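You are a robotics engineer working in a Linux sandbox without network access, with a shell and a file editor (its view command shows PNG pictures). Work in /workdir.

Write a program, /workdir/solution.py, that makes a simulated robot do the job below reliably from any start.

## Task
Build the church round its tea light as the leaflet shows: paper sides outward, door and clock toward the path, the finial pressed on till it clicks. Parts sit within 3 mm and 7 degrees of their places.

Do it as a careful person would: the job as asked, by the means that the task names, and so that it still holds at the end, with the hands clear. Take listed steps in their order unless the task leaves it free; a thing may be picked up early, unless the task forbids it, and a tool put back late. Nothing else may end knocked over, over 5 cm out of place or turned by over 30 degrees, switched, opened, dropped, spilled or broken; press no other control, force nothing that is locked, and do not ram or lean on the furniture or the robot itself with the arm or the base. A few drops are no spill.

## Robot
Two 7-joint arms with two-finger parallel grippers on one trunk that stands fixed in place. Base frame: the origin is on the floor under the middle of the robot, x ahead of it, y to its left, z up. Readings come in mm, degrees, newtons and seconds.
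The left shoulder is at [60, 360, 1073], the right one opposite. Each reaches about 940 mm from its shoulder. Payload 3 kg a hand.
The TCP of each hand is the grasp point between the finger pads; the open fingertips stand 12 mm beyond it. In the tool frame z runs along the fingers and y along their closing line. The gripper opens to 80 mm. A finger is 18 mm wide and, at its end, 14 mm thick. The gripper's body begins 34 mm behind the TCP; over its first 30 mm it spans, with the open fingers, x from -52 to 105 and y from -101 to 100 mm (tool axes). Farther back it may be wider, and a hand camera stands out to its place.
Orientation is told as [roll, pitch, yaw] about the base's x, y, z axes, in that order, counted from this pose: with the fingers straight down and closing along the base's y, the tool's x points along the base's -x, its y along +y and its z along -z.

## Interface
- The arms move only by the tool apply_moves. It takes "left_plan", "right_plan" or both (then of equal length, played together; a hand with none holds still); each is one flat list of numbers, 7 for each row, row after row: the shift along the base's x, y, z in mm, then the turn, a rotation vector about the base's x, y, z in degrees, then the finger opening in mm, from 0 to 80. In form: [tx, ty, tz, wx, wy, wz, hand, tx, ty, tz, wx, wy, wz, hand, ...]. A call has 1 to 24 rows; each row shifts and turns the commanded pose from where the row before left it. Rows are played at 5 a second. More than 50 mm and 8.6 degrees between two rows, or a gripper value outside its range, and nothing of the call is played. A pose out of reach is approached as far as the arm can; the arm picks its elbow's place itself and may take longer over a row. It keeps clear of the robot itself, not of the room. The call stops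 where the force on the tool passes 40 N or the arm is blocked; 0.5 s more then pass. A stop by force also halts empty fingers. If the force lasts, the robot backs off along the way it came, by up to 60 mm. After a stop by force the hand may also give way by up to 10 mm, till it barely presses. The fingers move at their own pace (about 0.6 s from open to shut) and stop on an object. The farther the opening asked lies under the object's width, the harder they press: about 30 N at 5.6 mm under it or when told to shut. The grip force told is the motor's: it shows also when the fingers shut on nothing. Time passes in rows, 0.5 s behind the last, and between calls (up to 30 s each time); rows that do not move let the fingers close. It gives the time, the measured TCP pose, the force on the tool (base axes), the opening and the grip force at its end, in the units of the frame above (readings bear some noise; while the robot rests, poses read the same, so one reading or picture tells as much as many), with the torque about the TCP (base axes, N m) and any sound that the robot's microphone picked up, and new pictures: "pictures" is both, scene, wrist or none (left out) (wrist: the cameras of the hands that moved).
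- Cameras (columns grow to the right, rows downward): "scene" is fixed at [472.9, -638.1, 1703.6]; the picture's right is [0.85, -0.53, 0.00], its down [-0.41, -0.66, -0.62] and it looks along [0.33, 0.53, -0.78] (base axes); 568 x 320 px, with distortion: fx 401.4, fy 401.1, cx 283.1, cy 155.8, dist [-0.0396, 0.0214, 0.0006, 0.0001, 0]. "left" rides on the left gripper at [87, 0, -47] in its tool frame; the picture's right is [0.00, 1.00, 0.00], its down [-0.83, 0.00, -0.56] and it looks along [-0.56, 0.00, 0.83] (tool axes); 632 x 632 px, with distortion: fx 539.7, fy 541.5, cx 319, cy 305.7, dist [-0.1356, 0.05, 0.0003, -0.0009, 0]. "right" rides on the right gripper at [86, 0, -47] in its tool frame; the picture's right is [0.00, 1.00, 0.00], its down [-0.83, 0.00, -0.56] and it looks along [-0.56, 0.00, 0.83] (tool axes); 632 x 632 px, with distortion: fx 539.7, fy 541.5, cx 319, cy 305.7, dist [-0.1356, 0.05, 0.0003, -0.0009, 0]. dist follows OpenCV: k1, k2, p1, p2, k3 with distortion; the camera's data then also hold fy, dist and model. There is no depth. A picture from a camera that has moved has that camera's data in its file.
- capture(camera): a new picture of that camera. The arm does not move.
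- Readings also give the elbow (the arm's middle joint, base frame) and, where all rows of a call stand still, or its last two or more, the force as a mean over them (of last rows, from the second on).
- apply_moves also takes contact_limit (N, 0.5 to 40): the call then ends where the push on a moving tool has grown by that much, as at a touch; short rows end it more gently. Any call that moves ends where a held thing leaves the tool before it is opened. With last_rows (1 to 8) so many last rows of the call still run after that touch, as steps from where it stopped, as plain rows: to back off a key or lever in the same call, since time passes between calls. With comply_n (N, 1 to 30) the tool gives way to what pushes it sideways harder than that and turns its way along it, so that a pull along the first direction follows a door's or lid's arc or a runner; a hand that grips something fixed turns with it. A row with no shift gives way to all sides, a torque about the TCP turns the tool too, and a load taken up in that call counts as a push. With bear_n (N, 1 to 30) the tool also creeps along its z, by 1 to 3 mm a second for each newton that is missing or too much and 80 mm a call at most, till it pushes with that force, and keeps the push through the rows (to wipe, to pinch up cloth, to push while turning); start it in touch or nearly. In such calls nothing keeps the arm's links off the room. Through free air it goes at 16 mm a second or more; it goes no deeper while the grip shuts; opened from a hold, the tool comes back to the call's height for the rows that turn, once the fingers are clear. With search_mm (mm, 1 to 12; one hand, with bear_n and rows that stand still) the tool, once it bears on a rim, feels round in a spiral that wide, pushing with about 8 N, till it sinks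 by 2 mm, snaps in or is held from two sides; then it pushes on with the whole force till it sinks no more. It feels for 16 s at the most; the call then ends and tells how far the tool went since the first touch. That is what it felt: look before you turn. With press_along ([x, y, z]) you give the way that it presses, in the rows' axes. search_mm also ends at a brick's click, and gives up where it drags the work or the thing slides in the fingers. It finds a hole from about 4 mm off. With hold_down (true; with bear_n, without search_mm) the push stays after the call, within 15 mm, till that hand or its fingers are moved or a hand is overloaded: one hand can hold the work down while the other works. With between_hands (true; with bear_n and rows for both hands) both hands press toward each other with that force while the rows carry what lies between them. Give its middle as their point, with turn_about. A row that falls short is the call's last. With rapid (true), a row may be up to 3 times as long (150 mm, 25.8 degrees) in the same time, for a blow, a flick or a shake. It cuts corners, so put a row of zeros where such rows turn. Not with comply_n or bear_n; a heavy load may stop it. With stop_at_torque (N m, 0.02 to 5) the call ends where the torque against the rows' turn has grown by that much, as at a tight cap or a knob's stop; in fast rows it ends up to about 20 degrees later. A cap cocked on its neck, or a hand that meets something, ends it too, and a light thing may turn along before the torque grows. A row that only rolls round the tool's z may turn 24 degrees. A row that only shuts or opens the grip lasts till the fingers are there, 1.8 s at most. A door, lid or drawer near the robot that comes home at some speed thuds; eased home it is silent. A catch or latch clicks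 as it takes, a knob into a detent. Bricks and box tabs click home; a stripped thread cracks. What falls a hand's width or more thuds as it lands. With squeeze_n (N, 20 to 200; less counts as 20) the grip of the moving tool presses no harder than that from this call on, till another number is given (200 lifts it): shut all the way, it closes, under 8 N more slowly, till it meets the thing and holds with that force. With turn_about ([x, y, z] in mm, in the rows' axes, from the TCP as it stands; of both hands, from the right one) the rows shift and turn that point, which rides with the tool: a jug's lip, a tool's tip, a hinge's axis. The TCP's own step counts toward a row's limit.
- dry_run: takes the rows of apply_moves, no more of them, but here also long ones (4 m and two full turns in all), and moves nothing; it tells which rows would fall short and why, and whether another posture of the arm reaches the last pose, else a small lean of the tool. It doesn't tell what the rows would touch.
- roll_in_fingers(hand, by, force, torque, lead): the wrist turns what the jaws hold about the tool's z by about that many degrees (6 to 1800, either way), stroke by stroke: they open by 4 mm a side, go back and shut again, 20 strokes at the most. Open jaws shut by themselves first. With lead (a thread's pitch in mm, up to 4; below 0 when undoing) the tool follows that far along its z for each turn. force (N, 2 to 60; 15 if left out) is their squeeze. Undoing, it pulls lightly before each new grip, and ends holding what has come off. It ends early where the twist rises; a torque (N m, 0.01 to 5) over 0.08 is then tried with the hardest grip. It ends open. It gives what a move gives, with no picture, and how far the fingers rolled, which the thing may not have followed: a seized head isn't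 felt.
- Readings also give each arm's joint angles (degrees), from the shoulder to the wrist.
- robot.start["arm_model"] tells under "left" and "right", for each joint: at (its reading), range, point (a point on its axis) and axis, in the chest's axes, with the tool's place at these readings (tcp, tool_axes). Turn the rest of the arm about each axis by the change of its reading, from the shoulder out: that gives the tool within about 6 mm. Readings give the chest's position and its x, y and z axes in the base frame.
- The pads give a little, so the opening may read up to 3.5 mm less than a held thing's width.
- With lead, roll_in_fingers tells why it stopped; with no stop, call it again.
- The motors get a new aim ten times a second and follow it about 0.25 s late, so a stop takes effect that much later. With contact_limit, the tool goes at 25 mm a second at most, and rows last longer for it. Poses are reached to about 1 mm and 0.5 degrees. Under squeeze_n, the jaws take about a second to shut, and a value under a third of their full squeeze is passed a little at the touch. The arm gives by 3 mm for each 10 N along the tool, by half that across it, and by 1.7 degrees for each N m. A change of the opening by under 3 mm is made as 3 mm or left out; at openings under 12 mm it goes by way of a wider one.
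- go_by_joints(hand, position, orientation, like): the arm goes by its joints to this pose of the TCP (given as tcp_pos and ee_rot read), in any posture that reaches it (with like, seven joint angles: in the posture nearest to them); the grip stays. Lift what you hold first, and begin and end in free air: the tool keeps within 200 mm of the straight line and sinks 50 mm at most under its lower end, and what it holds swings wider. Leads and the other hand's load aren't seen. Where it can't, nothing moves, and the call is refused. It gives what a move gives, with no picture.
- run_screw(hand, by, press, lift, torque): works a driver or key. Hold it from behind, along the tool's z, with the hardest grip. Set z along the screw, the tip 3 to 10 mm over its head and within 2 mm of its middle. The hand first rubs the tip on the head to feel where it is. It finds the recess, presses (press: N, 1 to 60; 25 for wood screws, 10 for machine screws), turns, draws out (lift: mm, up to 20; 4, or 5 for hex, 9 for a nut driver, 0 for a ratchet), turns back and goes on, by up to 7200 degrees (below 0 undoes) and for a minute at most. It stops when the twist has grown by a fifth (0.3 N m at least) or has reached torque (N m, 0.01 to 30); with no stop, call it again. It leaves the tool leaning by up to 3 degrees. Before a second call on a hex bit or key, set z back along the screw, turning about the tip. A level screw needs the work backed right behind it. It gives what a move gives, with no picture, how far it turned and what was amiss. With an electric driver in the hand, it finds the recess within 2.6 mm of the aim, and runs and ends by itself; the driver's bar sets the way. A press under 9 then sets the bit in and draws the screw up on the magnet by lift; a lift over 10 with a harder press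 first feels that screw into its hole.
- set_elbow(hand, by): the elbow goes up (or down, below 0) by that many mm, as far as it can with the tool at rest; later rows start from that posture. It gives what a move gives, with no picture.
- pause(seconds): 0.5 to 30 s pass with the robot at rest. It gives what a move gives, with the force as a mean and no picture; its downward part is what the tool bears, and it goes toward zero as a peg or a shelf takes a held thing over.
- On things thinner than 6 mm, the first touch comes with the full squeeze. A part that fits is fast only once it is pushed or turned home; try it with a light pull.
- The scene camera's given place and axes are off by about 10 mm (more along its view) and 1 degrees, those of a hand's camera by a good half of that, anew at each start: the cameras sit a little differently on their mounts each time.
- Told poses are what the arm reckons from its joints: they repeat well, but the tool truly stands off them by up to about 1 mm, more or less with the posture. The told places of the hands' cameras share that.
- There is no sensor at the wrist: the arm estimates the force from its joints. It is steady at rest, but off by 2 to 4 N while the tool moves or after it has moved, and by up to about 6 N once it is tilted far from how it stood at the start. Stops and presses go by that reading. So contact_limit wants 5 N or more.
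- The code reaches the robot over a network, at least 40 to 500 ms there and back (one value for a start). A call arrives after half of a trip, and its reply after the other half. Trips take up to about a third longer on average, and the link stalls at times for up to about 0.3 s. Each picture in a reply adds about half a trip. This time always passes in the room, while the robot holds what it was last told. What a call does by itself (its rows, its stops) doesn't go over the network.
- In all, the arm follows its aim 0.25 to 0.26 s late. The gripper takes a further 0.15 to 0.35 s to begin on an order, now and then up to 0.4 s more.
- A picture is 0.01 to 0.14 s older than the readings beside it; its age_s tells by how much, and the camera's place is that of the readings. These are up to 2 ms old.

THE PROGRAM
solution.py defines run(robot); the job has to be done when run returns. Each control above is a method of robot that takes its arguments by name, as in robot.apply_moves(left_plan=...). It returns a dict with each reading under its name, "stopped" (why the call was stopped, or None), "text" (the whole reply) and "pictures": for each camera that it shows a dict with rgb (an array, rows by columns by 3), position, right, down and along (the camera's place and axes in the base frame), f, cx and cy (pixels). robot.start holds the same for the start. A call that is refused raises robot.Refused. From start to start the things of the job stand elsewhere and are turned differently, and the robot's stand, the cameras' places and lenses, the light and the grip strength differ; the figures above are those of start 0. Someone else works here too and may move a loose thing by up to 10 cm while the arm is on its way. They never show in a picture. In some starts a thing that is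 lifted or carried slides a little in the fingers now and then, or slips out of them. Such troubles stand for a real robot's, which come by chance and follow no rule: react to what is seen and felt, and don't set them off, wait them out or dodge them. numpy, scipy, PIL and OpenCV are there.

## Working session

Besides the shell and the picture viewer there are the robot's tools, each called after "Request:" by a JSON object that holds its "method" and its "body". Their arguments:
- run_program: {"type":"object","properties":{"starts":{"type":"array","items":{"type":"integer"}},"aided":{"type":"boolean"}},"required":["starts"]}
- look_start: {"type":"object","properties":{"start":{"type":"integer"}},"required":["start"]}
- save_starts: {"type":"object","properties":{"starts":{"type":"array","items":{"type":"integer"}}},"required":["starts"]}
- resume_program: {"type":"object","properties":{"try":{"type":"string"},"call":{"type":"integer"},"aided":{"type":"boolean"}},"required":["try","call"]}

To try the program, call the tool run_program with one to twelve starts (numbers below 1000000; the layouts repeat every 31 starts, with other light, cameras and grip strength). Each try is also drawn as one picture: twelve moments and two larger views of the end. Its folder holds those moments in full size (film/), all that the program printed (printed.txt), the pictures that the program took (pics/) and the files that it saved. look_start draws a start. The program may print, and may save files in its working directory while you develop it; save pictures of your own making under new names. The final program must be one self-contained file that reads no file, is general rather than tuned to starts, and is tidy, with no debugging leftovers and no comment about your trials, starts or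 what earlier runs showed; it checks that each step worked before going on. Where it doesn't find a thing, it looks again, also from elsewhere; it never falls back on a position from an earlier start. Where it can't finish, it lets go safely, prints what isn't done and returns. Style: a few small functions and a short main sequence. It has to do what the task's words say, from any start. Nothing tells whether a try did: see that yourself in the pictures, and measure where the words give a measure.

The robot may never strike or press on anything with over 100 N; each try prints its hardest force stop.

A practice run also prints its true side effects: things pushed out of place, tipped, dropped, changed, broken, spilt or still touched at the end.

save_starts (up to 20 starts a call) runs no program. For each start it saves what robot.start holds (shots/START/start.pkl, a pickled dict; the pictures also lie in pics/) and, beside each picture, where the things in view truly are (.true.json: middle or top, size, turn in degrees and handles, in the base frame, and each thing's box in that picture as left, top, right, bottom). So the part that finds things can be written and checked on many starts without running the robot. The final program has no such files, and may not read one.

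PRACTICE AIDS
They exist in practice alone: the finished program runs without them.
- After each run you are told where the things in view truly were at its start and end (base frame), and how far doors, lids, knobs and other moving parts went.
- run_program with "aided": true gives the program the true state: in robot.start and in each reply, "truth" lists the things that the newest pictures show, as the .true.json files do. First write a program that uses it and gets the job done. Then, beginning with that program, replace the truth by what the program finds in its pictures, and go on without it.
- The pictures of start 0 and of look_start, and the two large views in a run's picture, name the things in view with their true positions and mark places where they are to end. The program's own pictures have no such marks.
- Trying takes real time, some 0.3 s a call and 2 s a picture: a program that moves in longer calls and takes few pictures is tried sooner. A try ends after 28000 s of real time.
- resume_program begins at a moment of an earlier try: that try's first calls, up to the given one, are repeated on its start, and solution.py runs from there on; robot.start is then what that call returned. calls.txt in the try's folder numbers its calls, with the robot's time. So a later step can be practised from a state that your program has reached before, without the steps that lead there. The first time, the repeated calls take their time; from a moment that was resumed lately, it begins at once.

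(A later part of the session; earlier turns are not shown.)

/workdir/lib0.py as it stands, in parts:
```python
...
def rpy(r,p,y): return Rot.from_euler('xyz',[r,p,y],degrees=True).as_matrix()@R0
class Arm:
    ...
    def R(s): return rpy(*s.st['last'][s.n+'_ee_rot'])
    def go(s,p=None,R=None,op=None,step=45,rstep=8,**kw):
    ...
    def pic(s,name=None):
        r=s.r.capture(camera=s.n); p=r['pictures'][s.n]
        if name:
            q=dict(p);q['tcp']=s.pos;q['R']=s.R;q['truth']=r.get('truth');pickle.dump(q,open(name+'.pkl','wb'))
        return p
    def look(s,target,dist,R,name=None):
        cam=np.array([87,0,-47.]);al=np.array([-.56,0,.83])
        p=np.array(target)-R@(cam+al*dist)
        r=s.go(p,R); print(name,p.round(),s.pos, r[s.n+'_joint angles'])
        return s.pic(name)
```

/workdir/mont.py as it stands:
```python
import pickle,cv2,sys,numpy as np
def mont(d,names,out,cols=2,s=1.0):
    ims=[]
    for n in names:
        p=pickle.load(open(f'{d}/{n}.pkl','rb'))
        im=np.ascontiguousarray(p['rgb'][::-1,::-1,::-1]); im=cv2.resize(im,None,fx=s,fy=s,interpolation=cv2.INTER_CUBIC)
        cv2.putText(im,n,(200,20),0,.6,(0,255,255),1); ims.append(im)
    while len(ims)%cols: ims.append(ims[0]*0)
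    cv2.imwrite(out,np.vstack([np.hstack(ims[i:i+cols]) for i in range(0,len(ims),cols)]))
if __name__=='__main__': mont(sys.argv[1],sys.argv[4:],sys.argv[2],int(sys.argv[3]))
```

View /workdir/my/a.png

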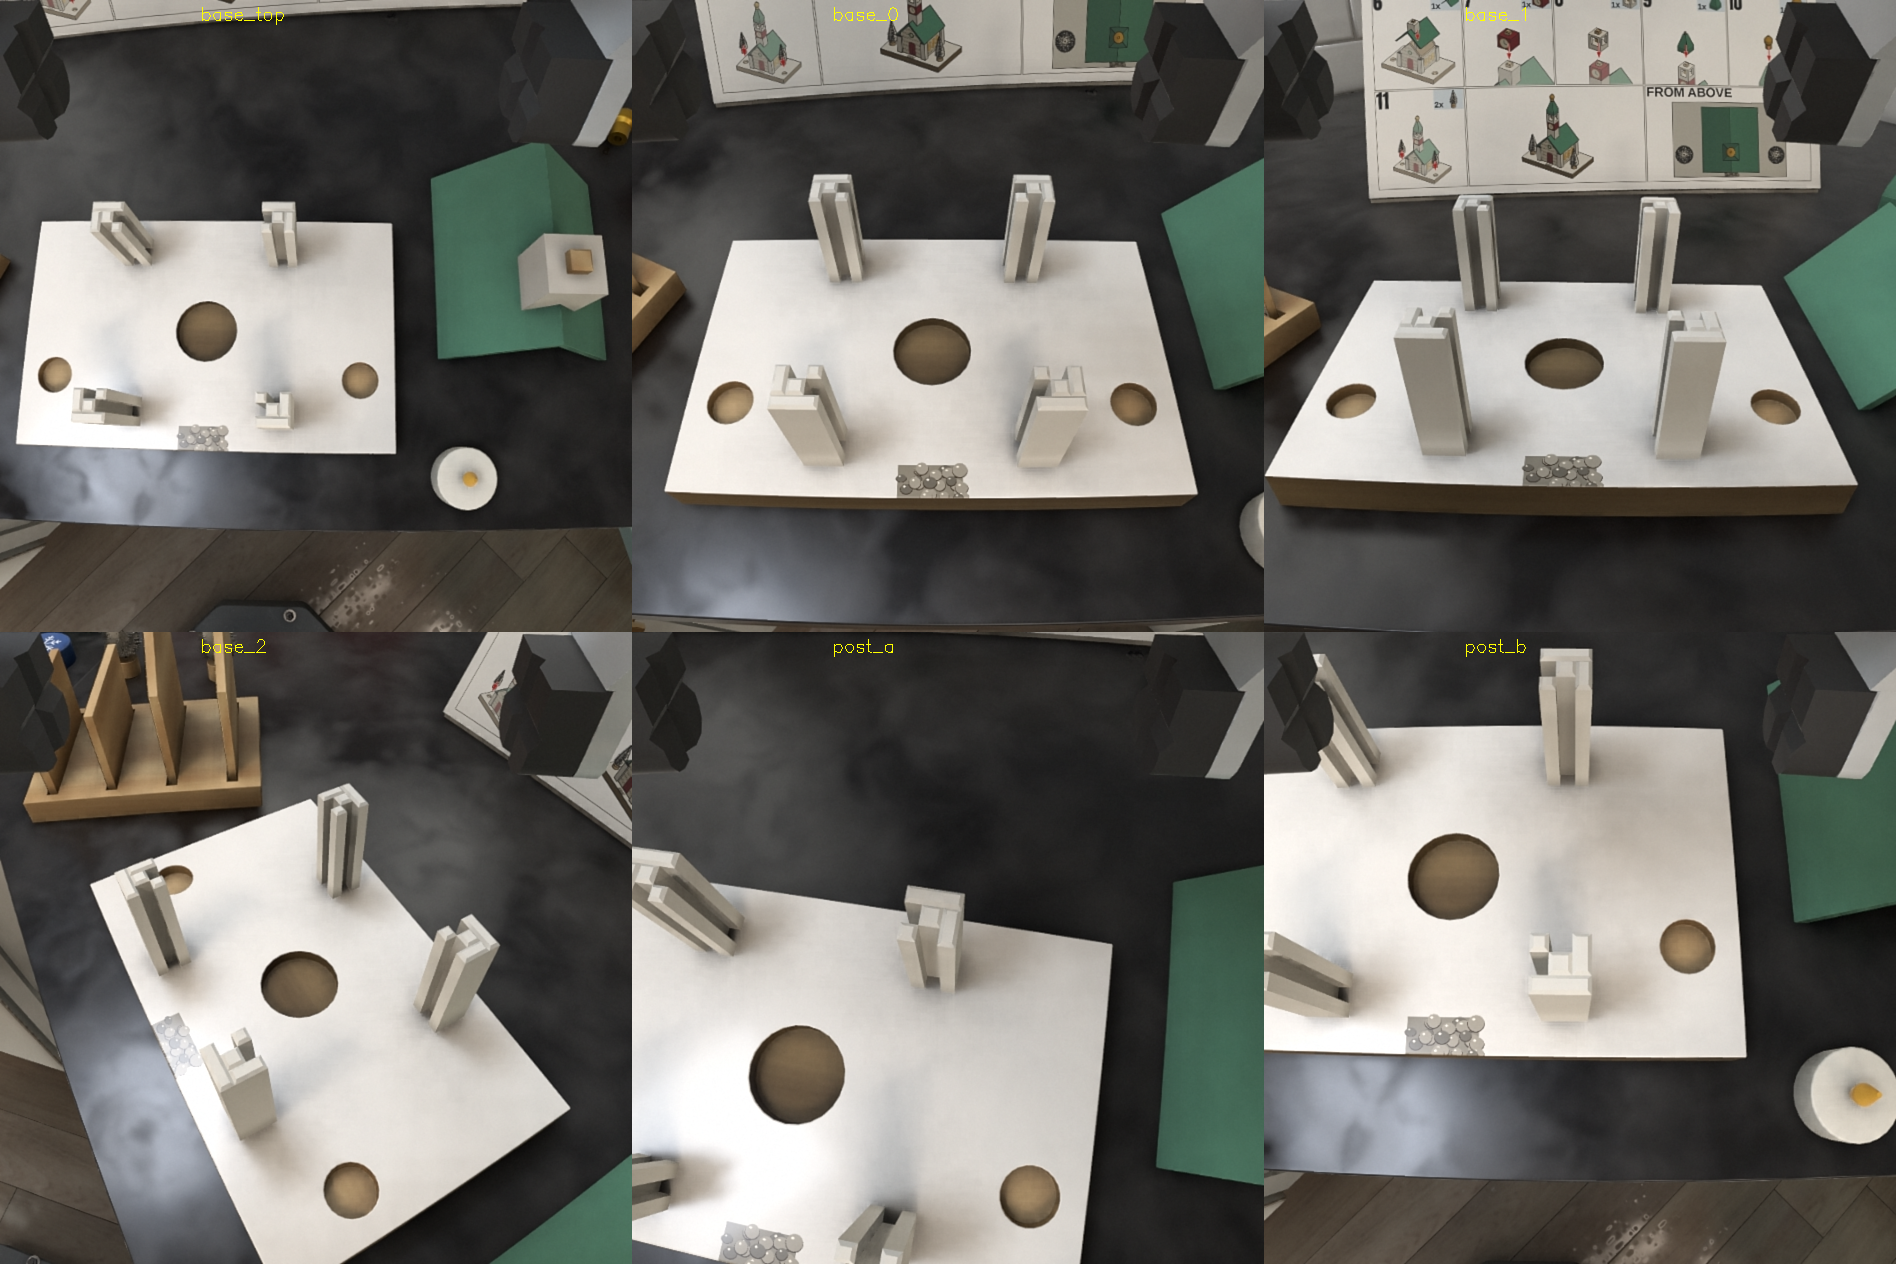

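View /workdir/my/b.png

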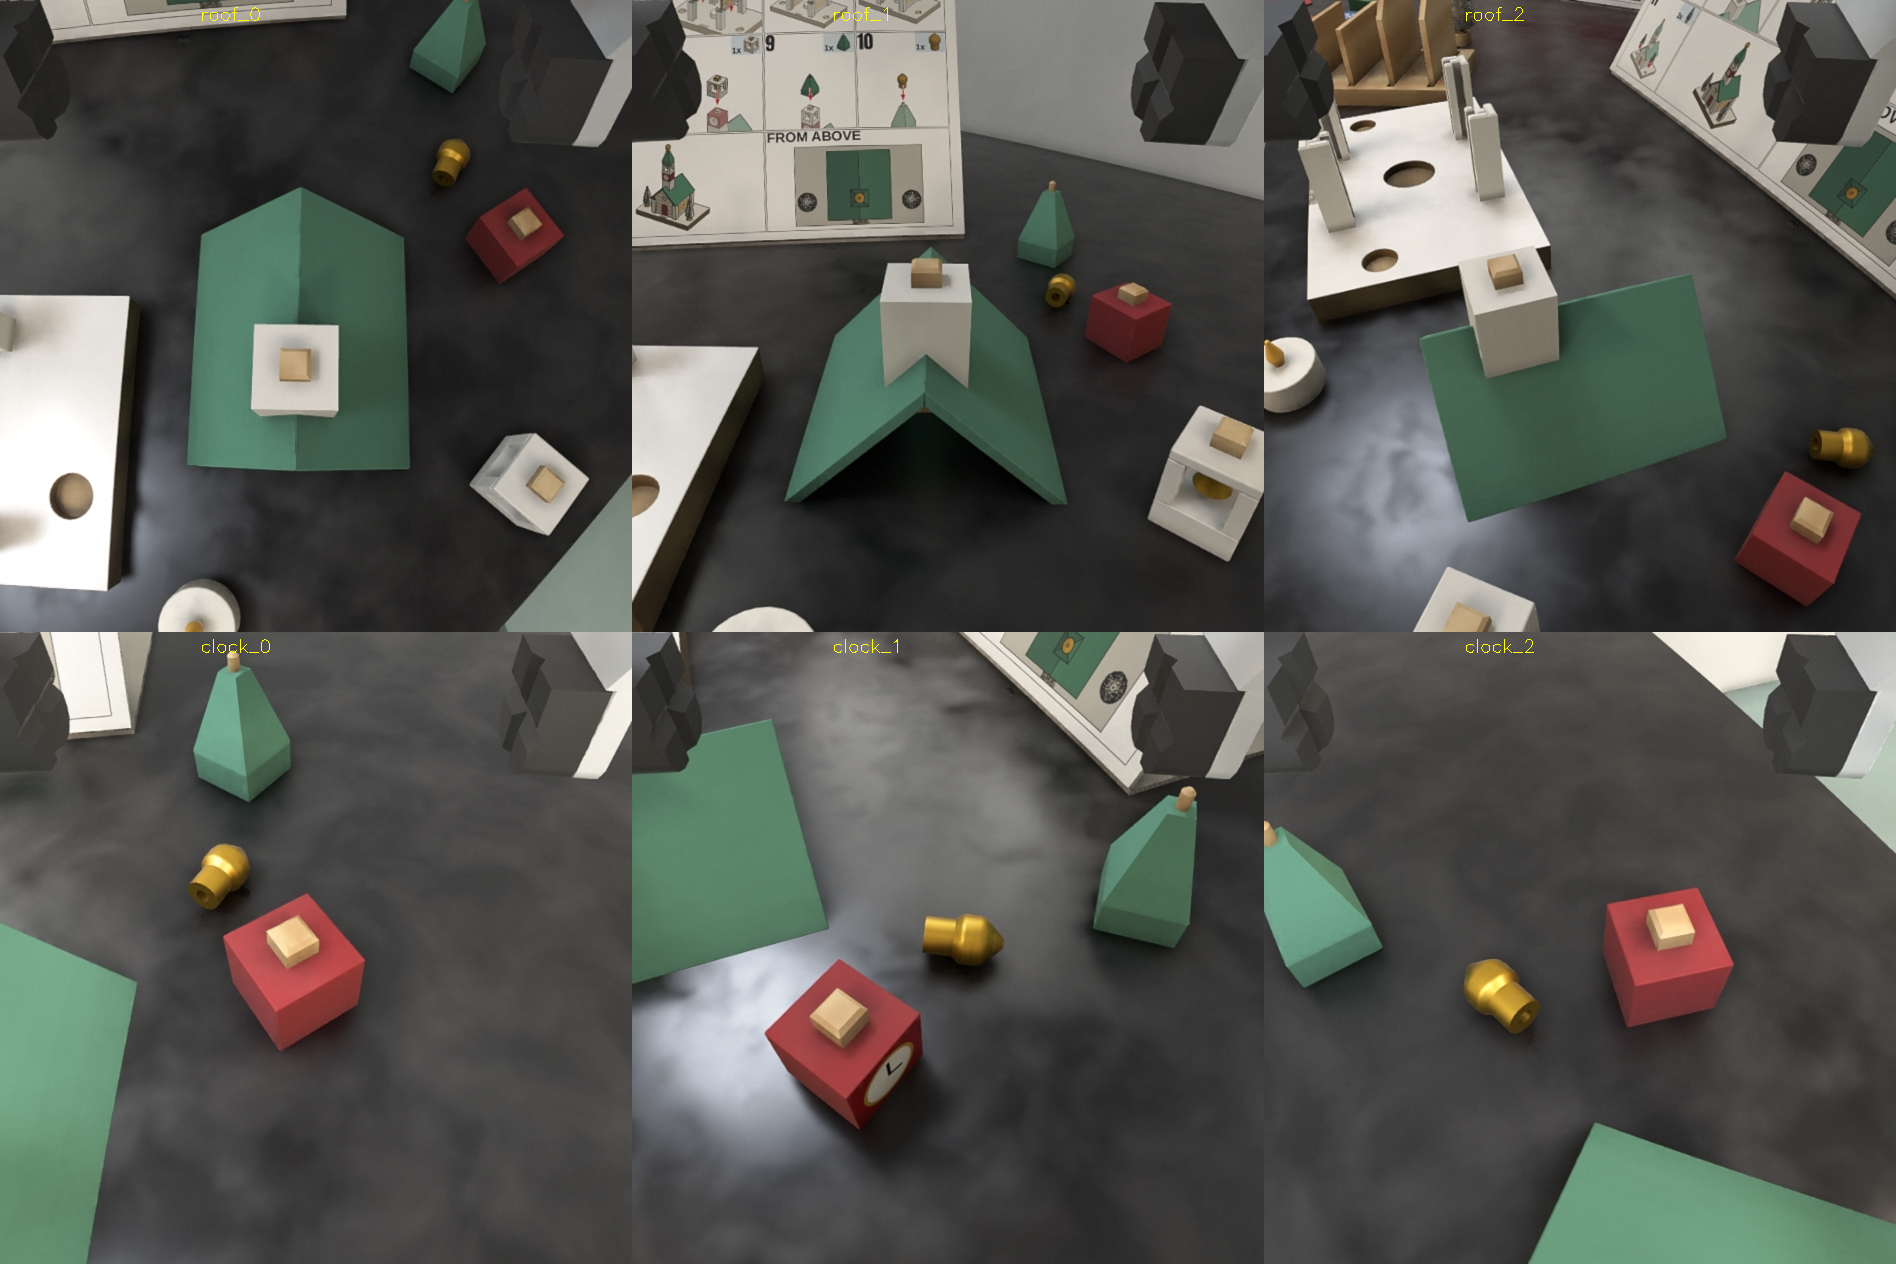

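View /workdir/my/c.png

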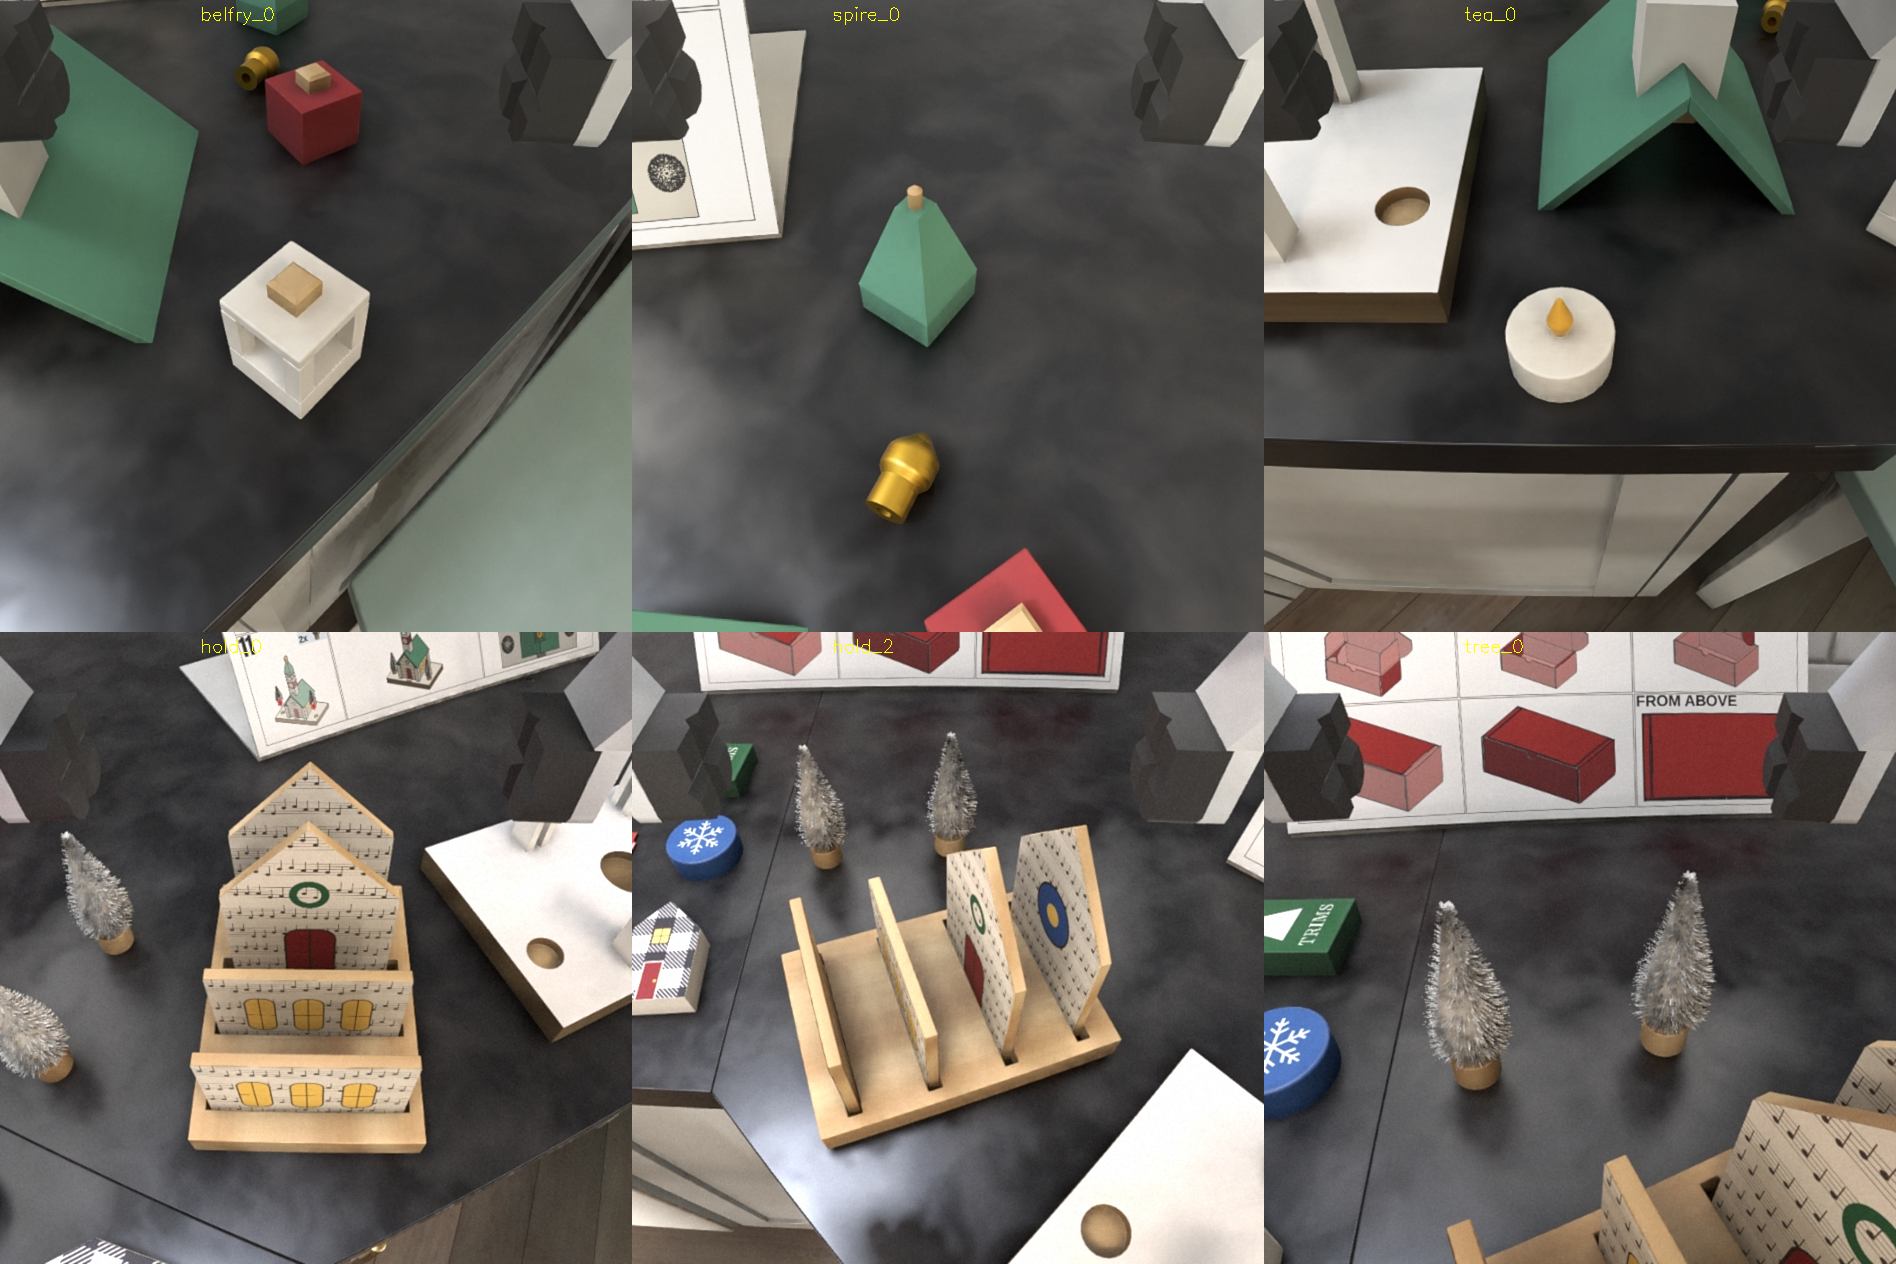

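```bash
cd /workdir; cat lib0.py > solution.py; cat >> solution.py <<'E'
def run(robot):
    st={'last':robot.start}
    L=Arm(robot,'left',st);R=Arm(robot,'right',st)
    L.go([500,400,1250])
    R.go([520,-170,1150])
    log=[]
    def show(t): print(t,R.pos,st['last']['right_ee_rot'],st['last']['right_contact_force'],st['last']['t'])
    show('at')
    def mv(rows,**k):
        st['last']=robot.apply_moves(right_plan=[float(x) for r in rows for x in r],**k)
    for i in range(2): mv([[0,0,0,0,0,0,80]]); show('zero')
    for d in ([.3,0,0],[.3,0,0],[.3,0,0],[-.3,0,0],[-.3,0,0],[-.3,0,0],[0,.5,0],[0,.5,0],[0,-.5,0],[0,-.5,0],[0,0,-5],[0,0,-5],[0,0,-20],[0,0,30],[40,0,0],[0,0,0],[-40,0,0],[0,0,0]):
        mv([d+[0,0,0,80]]); show(d)
    for w in ([.2,0,0],[.2,0,0],[-.4,0,0],[0,.3,0],[0,-.3,0],[0,0,.3],[0,0,-.3]):
        mv([[0,0,0]+w+[80]]); show(w)
    for yaw,op in ((0,80),(45,80),(90,80),(90,20),(-90,80),(0,20)):
        R.go([520,-170,1150],rpy(0,0,yaw),op)
        L.look([520,-170,1190],330,rpy(0,-56,-90),f'hand{yaw}_{op}')
        pickle.dump((R.pos,R.R),open(f'handpose{yaw}_{op}.pkl','wb'))
    R.go([520,-170,1150],rpy(0,0,0),0);R.pic('closed')
    print(robot.dry_run(right_plan=[500,0,0,0,0,0,80]))
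E
```

```text
(no output)
```

Request:
{"method": "run_program", "body": {"starts": [0]}}

```text
start 0: the program ran to its end; ended at 51 s after 50 calls; force stops 0; side effects: none; picture: runs/006_start0/film.png
truly, at the start (base frame, mm): church base middle [652.0, -32.0, 951.0], turned -90.0 degrees; battery tea light middle [562.0, -196.0, 928.0], turned 26.0 degrees; window wall middle [598.0, 233.0, 949.0], turned -115.0 degrees; window wall middle [636.0, 215.0, 949.0], turned -115.0 degrees; red door gable middle [674.0, 197.0, 975.0], turned -115.0 degrees; blue window gable middle [712.0, 180.0, 975.0], turned -115.0 degrees; church roof middle [705.0, -244.0, 955.0], turned -90.0 degrees; clock block middle [767.0, -363.0, 929.0], turned 34.0 degrees; belfry middle [632.0, -359.0, 934.0], turned 50.0 degrees; spire middle [896.0, -335.0, 941.0], turned -126.0 degrees; snowy tree middle [682.0, 354.0, 957.0], turned 13.0 degrees; snowy tree middle [753.0, 300.0, 957.0], turned 166.0 degrees; finial middle [818.0, -332.0, 919.0], turned -25.0 degrees; wall holder middle [655.0, 206.0, 919.0], turned -115.0 degrees; leaflet middle [1005.0, -51.0, 1043.0], turned -84.0 degrees
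truly, at the end (base frame, mm): church base middle [652.0, -32.0, 951.0], turned -90.0 degrees; battery tea light middle [562.0, -196.0, 928.0], turned 26.0 degrees; window wall middle [636.0, 215.0, 949.0], turned -115.0 degrees; red door gable middle [674.0, 197.0, 975.0], turned -115.0 degrees; blue window gable middle [712.0, 180.0, 975.0], turned -115.0 degrees; church roof middle [705.0, -244.0, 955.0], turned -90.0 degrees; clock block middle [767.0, -363.0, 929.0], turned 34.0 degrees; belfry middle [632.0, -359.0, 934.0], turned 50.0 degrees; spire middle [896.0, -335.0, 941.0], turned -126.0 degrees; snowy tree middle [682.0, 354.0, 957.0], turned 13.0 degrees; snowy tree middle [753.0, 300.0, 957.0], turned 166.0 degrees; finial middle [818.0, -332.0, 919.0], turned -25.0 degrees; wall holder middle [655.0, 206.0, 919.0], turned -115.0 degrees
[-0.3, 0, 0] [ 520.  -170.3 1149.8] [0.0, 0.0, 0.0] [0.1, -0.6, 0.6] 10.2
[-0.3, 0, 0] [ 520.1 -170.3 1149.8] [0.0, 0.0, 0.0] [0.0, -0.6, 0.7] 11.0
[0, 0.5, 0] [ 520.4 -169.4 1149.6] [0.0, 0.0, 0.0] [0.4, -0.9, 0.2] 11.8
[0, 0.5, 0] [ 520.4 -169.4 1149.6] [0.0, 0.0, 0.0] [0.4, -0.8, 0.1] 12.6
[0, -0.5, 0] [ 520.4 -169.4 1149.6] [0.0, 0.0, 0.0] [0.4, -0.8, 0.1] 13.4
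[0, -0.5, 0] [ 520.2 -170.1 1149.6] [0.0, 0.0, 0.0] [0.0, -0.6, 0.0] 14.2
[0, 0, -5] [ 519.8 -170.1 1144.5] [0.0, 0.1, 0.0] [-0.7, -0.9, -0.2] 15.1
[0, 0, -5] [ 519.9 -170.1 1140.2] [0.0, 0.0, 0.0] [-0.3, -0.6, -0.7] 15.8
[0, 0, -20] [ 519.6 -170.2 1120.2] [0.0, 0.1, 0.0] [-1.5, -1.2, 0.4] 16.7
[0, 0, 30] [ 520.  -170.2 1150. ] [0.0, 0.0, 0.0] [-1.4, -1.6, -0.9] 17.6
[40, 0, 0] [ 559.6 -170.  1150.3] [0.0, 0.1, 0.0] [-1.5, -1.4, 0.5] 18.4
[0, 0, 0] [ 560.3 -169.9 1149.4] [0.0, 0.0, 0.0] [-1.0, -1.0, 0.2] 19.1
[-40, 0, 0] [ 520.7 -169.7 1149.7] [0.0, -0.1, 0.0] [-0.2, -1.3, 0.0] 20.1
[0, 0, 0] [ 520.2 -170.7 1150. ] [0.0, 0.0, 0.0] [0.3, -1.2, -0.1] 20.9
[0.2, 0, 0] [ 520.2 -170.7 1149.9] [0.0, 0.0, 0.0] [0.2, -1.1, 0.0] 21.7
[0.2, 0, 0] [ 520.6 -170.  1149.6] [0.4, -0.2, 0.0] [-0.3, -0.9, 0.0] 22.5
[-0.4, 0, 0] [ 520.6 -169.7 1149.8] [0.0, 0.0, 0.0] [-0.7, -1.1, 0.2] 23.3
[0, 0.3, 0] [ 520.6 -169.8 1149.7] [0.0, 0.0, 0.0] [-0.7, -1.1, 0.1] 24.1
[0, -0.3, 0] [ 520.6 -169.8 1149.7] [0.0, 0.0, 0.0] [-0.7, -1.0, 0.1] 24.9
[0, 0, 0.3] [ 520.6 -169.8 1149.7] [0.0, 0.0, 0.0] [-0.8, -1.1, 0.2] 25.7
[0, 0, -0.3] [ 520.6 -169.8 1149.7] [0.0, 0.0, 0.0] [-0.7, -1.1, 0.2] 26.5
hand0_80 [ 520.   73. 1236.] [ 519.5   72.8 1236. ] [43.3, -16.3, -22.0, 123.5, 54.5, 59.9, -92.9]
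hand45_80 [ 520.   73. 1236.] [ 520.2   73.9 1236. ] [43.3, -15.9, -22.3, 123.1, 54.5, 60.6, -93.3]
hand90_80 [ 520.   73. 1236.] [ 520.    72.3 1235.8] [43.3, -15.7, -22.2, 122.9, 54.3, 60.9, -92.7]
hand90_20 [ 520.   73. 1236.] [ 519.8   72.1 1235.4] [43.3, -16.1, -22.0, 123.5, 54.6, 59.9, -92.9]
hand-90_80 [ 520.   73. 1236.] [ 520.3   72.6 1235.8] [43.3, -15.9, -22.2, 123.1, 54.5, 60.5, -93.3]
hand0_20 [ 520.   73. 1236.] [ 519.7   73.  1235.6] [43.3, -15.9, -22.2, 123.2, 54.5, 60.6, -93.3]
{'stopped': None, 'text': 'right hand would fall short: row 1 (row 1: the arm is stretched; short by 235.0 mm and 0.0 degrees; no clear posture reaches the last pose from here)', 'right hand would fall short': 'row 1 (row 1: the arm is stretched; short by 235.0 mm and 0.0 degrees; no clear posture reaches the last pose from here)', 'pictures': {}}
```

```bash
cd /workdir; D=$(ls -d runs/*_start0 | tail -1); echo $D; head -c 3500 $D/printed.txt; python3 mont.py $D my/a.png 3 hand0_80 hand45_80 hand90_80 hand90_20 hand0_20 closed
```

```text
runs/006_start0
at [ 519.8 -170.4 1149.8] [-0.1, 0.1, 0.0] [-0.5, -1.1, 0.2] 4.6
zero [ 520.  -170.2 1149.6] [0.0, 0.0, 0.0] [-0.2, -0.2, 0.0] 5.4
zero [ 520.1 -170.3 1149.7] [0.0, 0.0, 0.0] [-0.2, -0.2, 0.0] 6.2
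[0.3, 0, 0] [ 520.  -170.3 1149.7] [0.0, 0.0, 0.0] [-0.2, -0.2, 0.0] 7.0
[0.3, 0, 0] [ 520.  -170.3 1149.7] [0.0, 0.0, 0.0] [-0.2, -0.2, 0.1] 7.8
[0.3, 0, 0] [ 521.4 -169.8 1149.5] [0.0, 0.0, 0.0] [-0.4, -0.3, 0.4] 8.6
[-0.3, 0, 0] [ 521.3 -169.9 1149.6] [0.0, 0.0, 0.0] [-0.4, -0.4, 0.5] 9.4
[-0.3, 0, 0] [ 520.  -170.3 1149.8] [0.0, 0.0, 0.0] [0.1, -0.6, 0.6] 10.2
[-0.3, 0, 0] [ 520.1 -170.3 1149.8] [0.0, 0.0, 0.0] [0.0, -0.6, 0.7] 11.0
[0, 0.5, 0] [ 520.4 -169.4 1149.6] [0.0, 0.0, 0.0] [0.4, -0.9, 0.2] 11.8
[0, 0.5, 0] [ 520.4 -169.4 1149.6] [0.0, 0.0, 0.0] [0.4, -0.8, 0.1] 12.6
[0, -0.5, 0] [ 520.4 -169.4 1149.6] [0.0, 0.0, 0.0] [0.4, -0.8, 0.1] 13.4
[0, -0.5, 0] [ 520.2 -170.1 1149.6] [0.0, 0.0, 0.0] [0.0, -0.6, 0.0] 14.2
[0, 0, -5] [ 519.8 -170.1 1144.5] [0.0, 0.1, 0.0] [-0.7, -0.9, -0.2] 15.1
[0, 0, -5] [ 519.9 -170.1 1140.2] [0.0, 0.0, 0.0] [-0.3, -0.6, -0.7] 15.8
[0, 0, -20] [ 519.6 -170.2 1120.2] [0.0, 0.1, 0.0] [-1.5, -1.2, 0.4] 16.7
[0, 0, 30] [ 520.  -170.2 1150. ] [0.0, 0.0, 0.0] [-1.4, -1.6, -0.9] 17.6
[40, 0, 0] [ 559.6 -170.  1150.3] [0.0, 0.1, 0.0] [-1.5, -1.4, 0.5] 18.4
[0, 0, 0] [ 560.3 -169.9 1149.4] [0.0, 0.0, 0.0] [-1.0, -1.0, 0.2] 19.1
[-40, 0, 0] [ 520.7 -169.7 1149.7] [0.0, -0.1, 0.0] [-0.2, -1.3, 0.0] 20.1
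[0, 0, 0] [ 520.2 -170.7 1150. ] [0.0, 0.0, 0.0] [0.3, -1.2, -0.1] 20.9
[0.2, 0, 0] [ 520.2 -170.7 1149.9] [0.0, 0.0, 0.0] [0.2, -1.1, 0.0] 21.7
[0.2, 0, 0] [ 520.6 -170.  1149.6] [0.4, -0.2, 0.0] [-0.3, -0.9, 0.0] 22.5
[-0.4, 0, 0] [ 520.6 -169.7 1149.8] [0.0, 0.0, 0.0] [-0.7, -1.1, 0.2] 23.3
[0, 0.3, 0] [ 520.6 -169.8 1149.7] [0.0, 0.0, 0.0] [-0.7, -1.1, 0.1] 24.1
[0, -0.3, 0] [ 520.6 -169.8 1149.7] [0.0, 0.0, 0.0] [-0.7, -1.0, 0.1] 24.9
[0, 0, 0.3] [ 520.6 -169.8 1149.7] [0.0, 0.0, 0.0] [-0.8, -1.1, 0.2] 25.7
[0, 0, -0.3] [ 520.6 -169.8 1149.7] [0.0, 0.0, 0.0] [-0.7, -1.1, 0.2] 26.5
hand0_80 [ 520.   73. 1236.] [ 519.5   72.8 1236. ] [43.3, -16.3, -22.0, 123.5, 54.5, 59.9, -92.9]
hand45_80 [ 520.   73. 1236.] [ 520.2   73.9 1236. ] [43.3, -15.9, -22.3, 123.1, 54.5, 60.6, -93.3]
hand90_80 [ 520.   73. 1236.] [ 520.    72.3 1235.8] [43.3, -15.7, -22.2, 122.9, 54.3, 60.9, -92.7]
hand90_20 [ 520.   73. 1236.] [ 519.8   72.1 1235.4] [43.3, -16.1, -22.0, 123.5, 54.6, 59.9, -92.9]
hand-90_80 [ 520.   73. 1236.] [ 520.3   72.6 1235.8] [43.3, -15.9, -22.2, 123.1, 54.5, 60.5, -93.3]
hand0_20 [ 520.   73. 1236.] [ 519.7   73.  1235.6] [43.3, -15.9, -22.2, 123.2, 54.5, 60.6, -93.3]
{'stopped': None, 'text': 'right hand would fall short: row 1 (row 1: the arm is stretched; short by 235.0 mm and 0.0 degrees; no clear posture reaches the last pose from here)', 'right hand would fall short': 'row 1 (row 1: the arm is stretched; short by 235.0 mm and 0.0 degrees; no clear posture reaches the last pose from here)', 'pictures': {}}
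```

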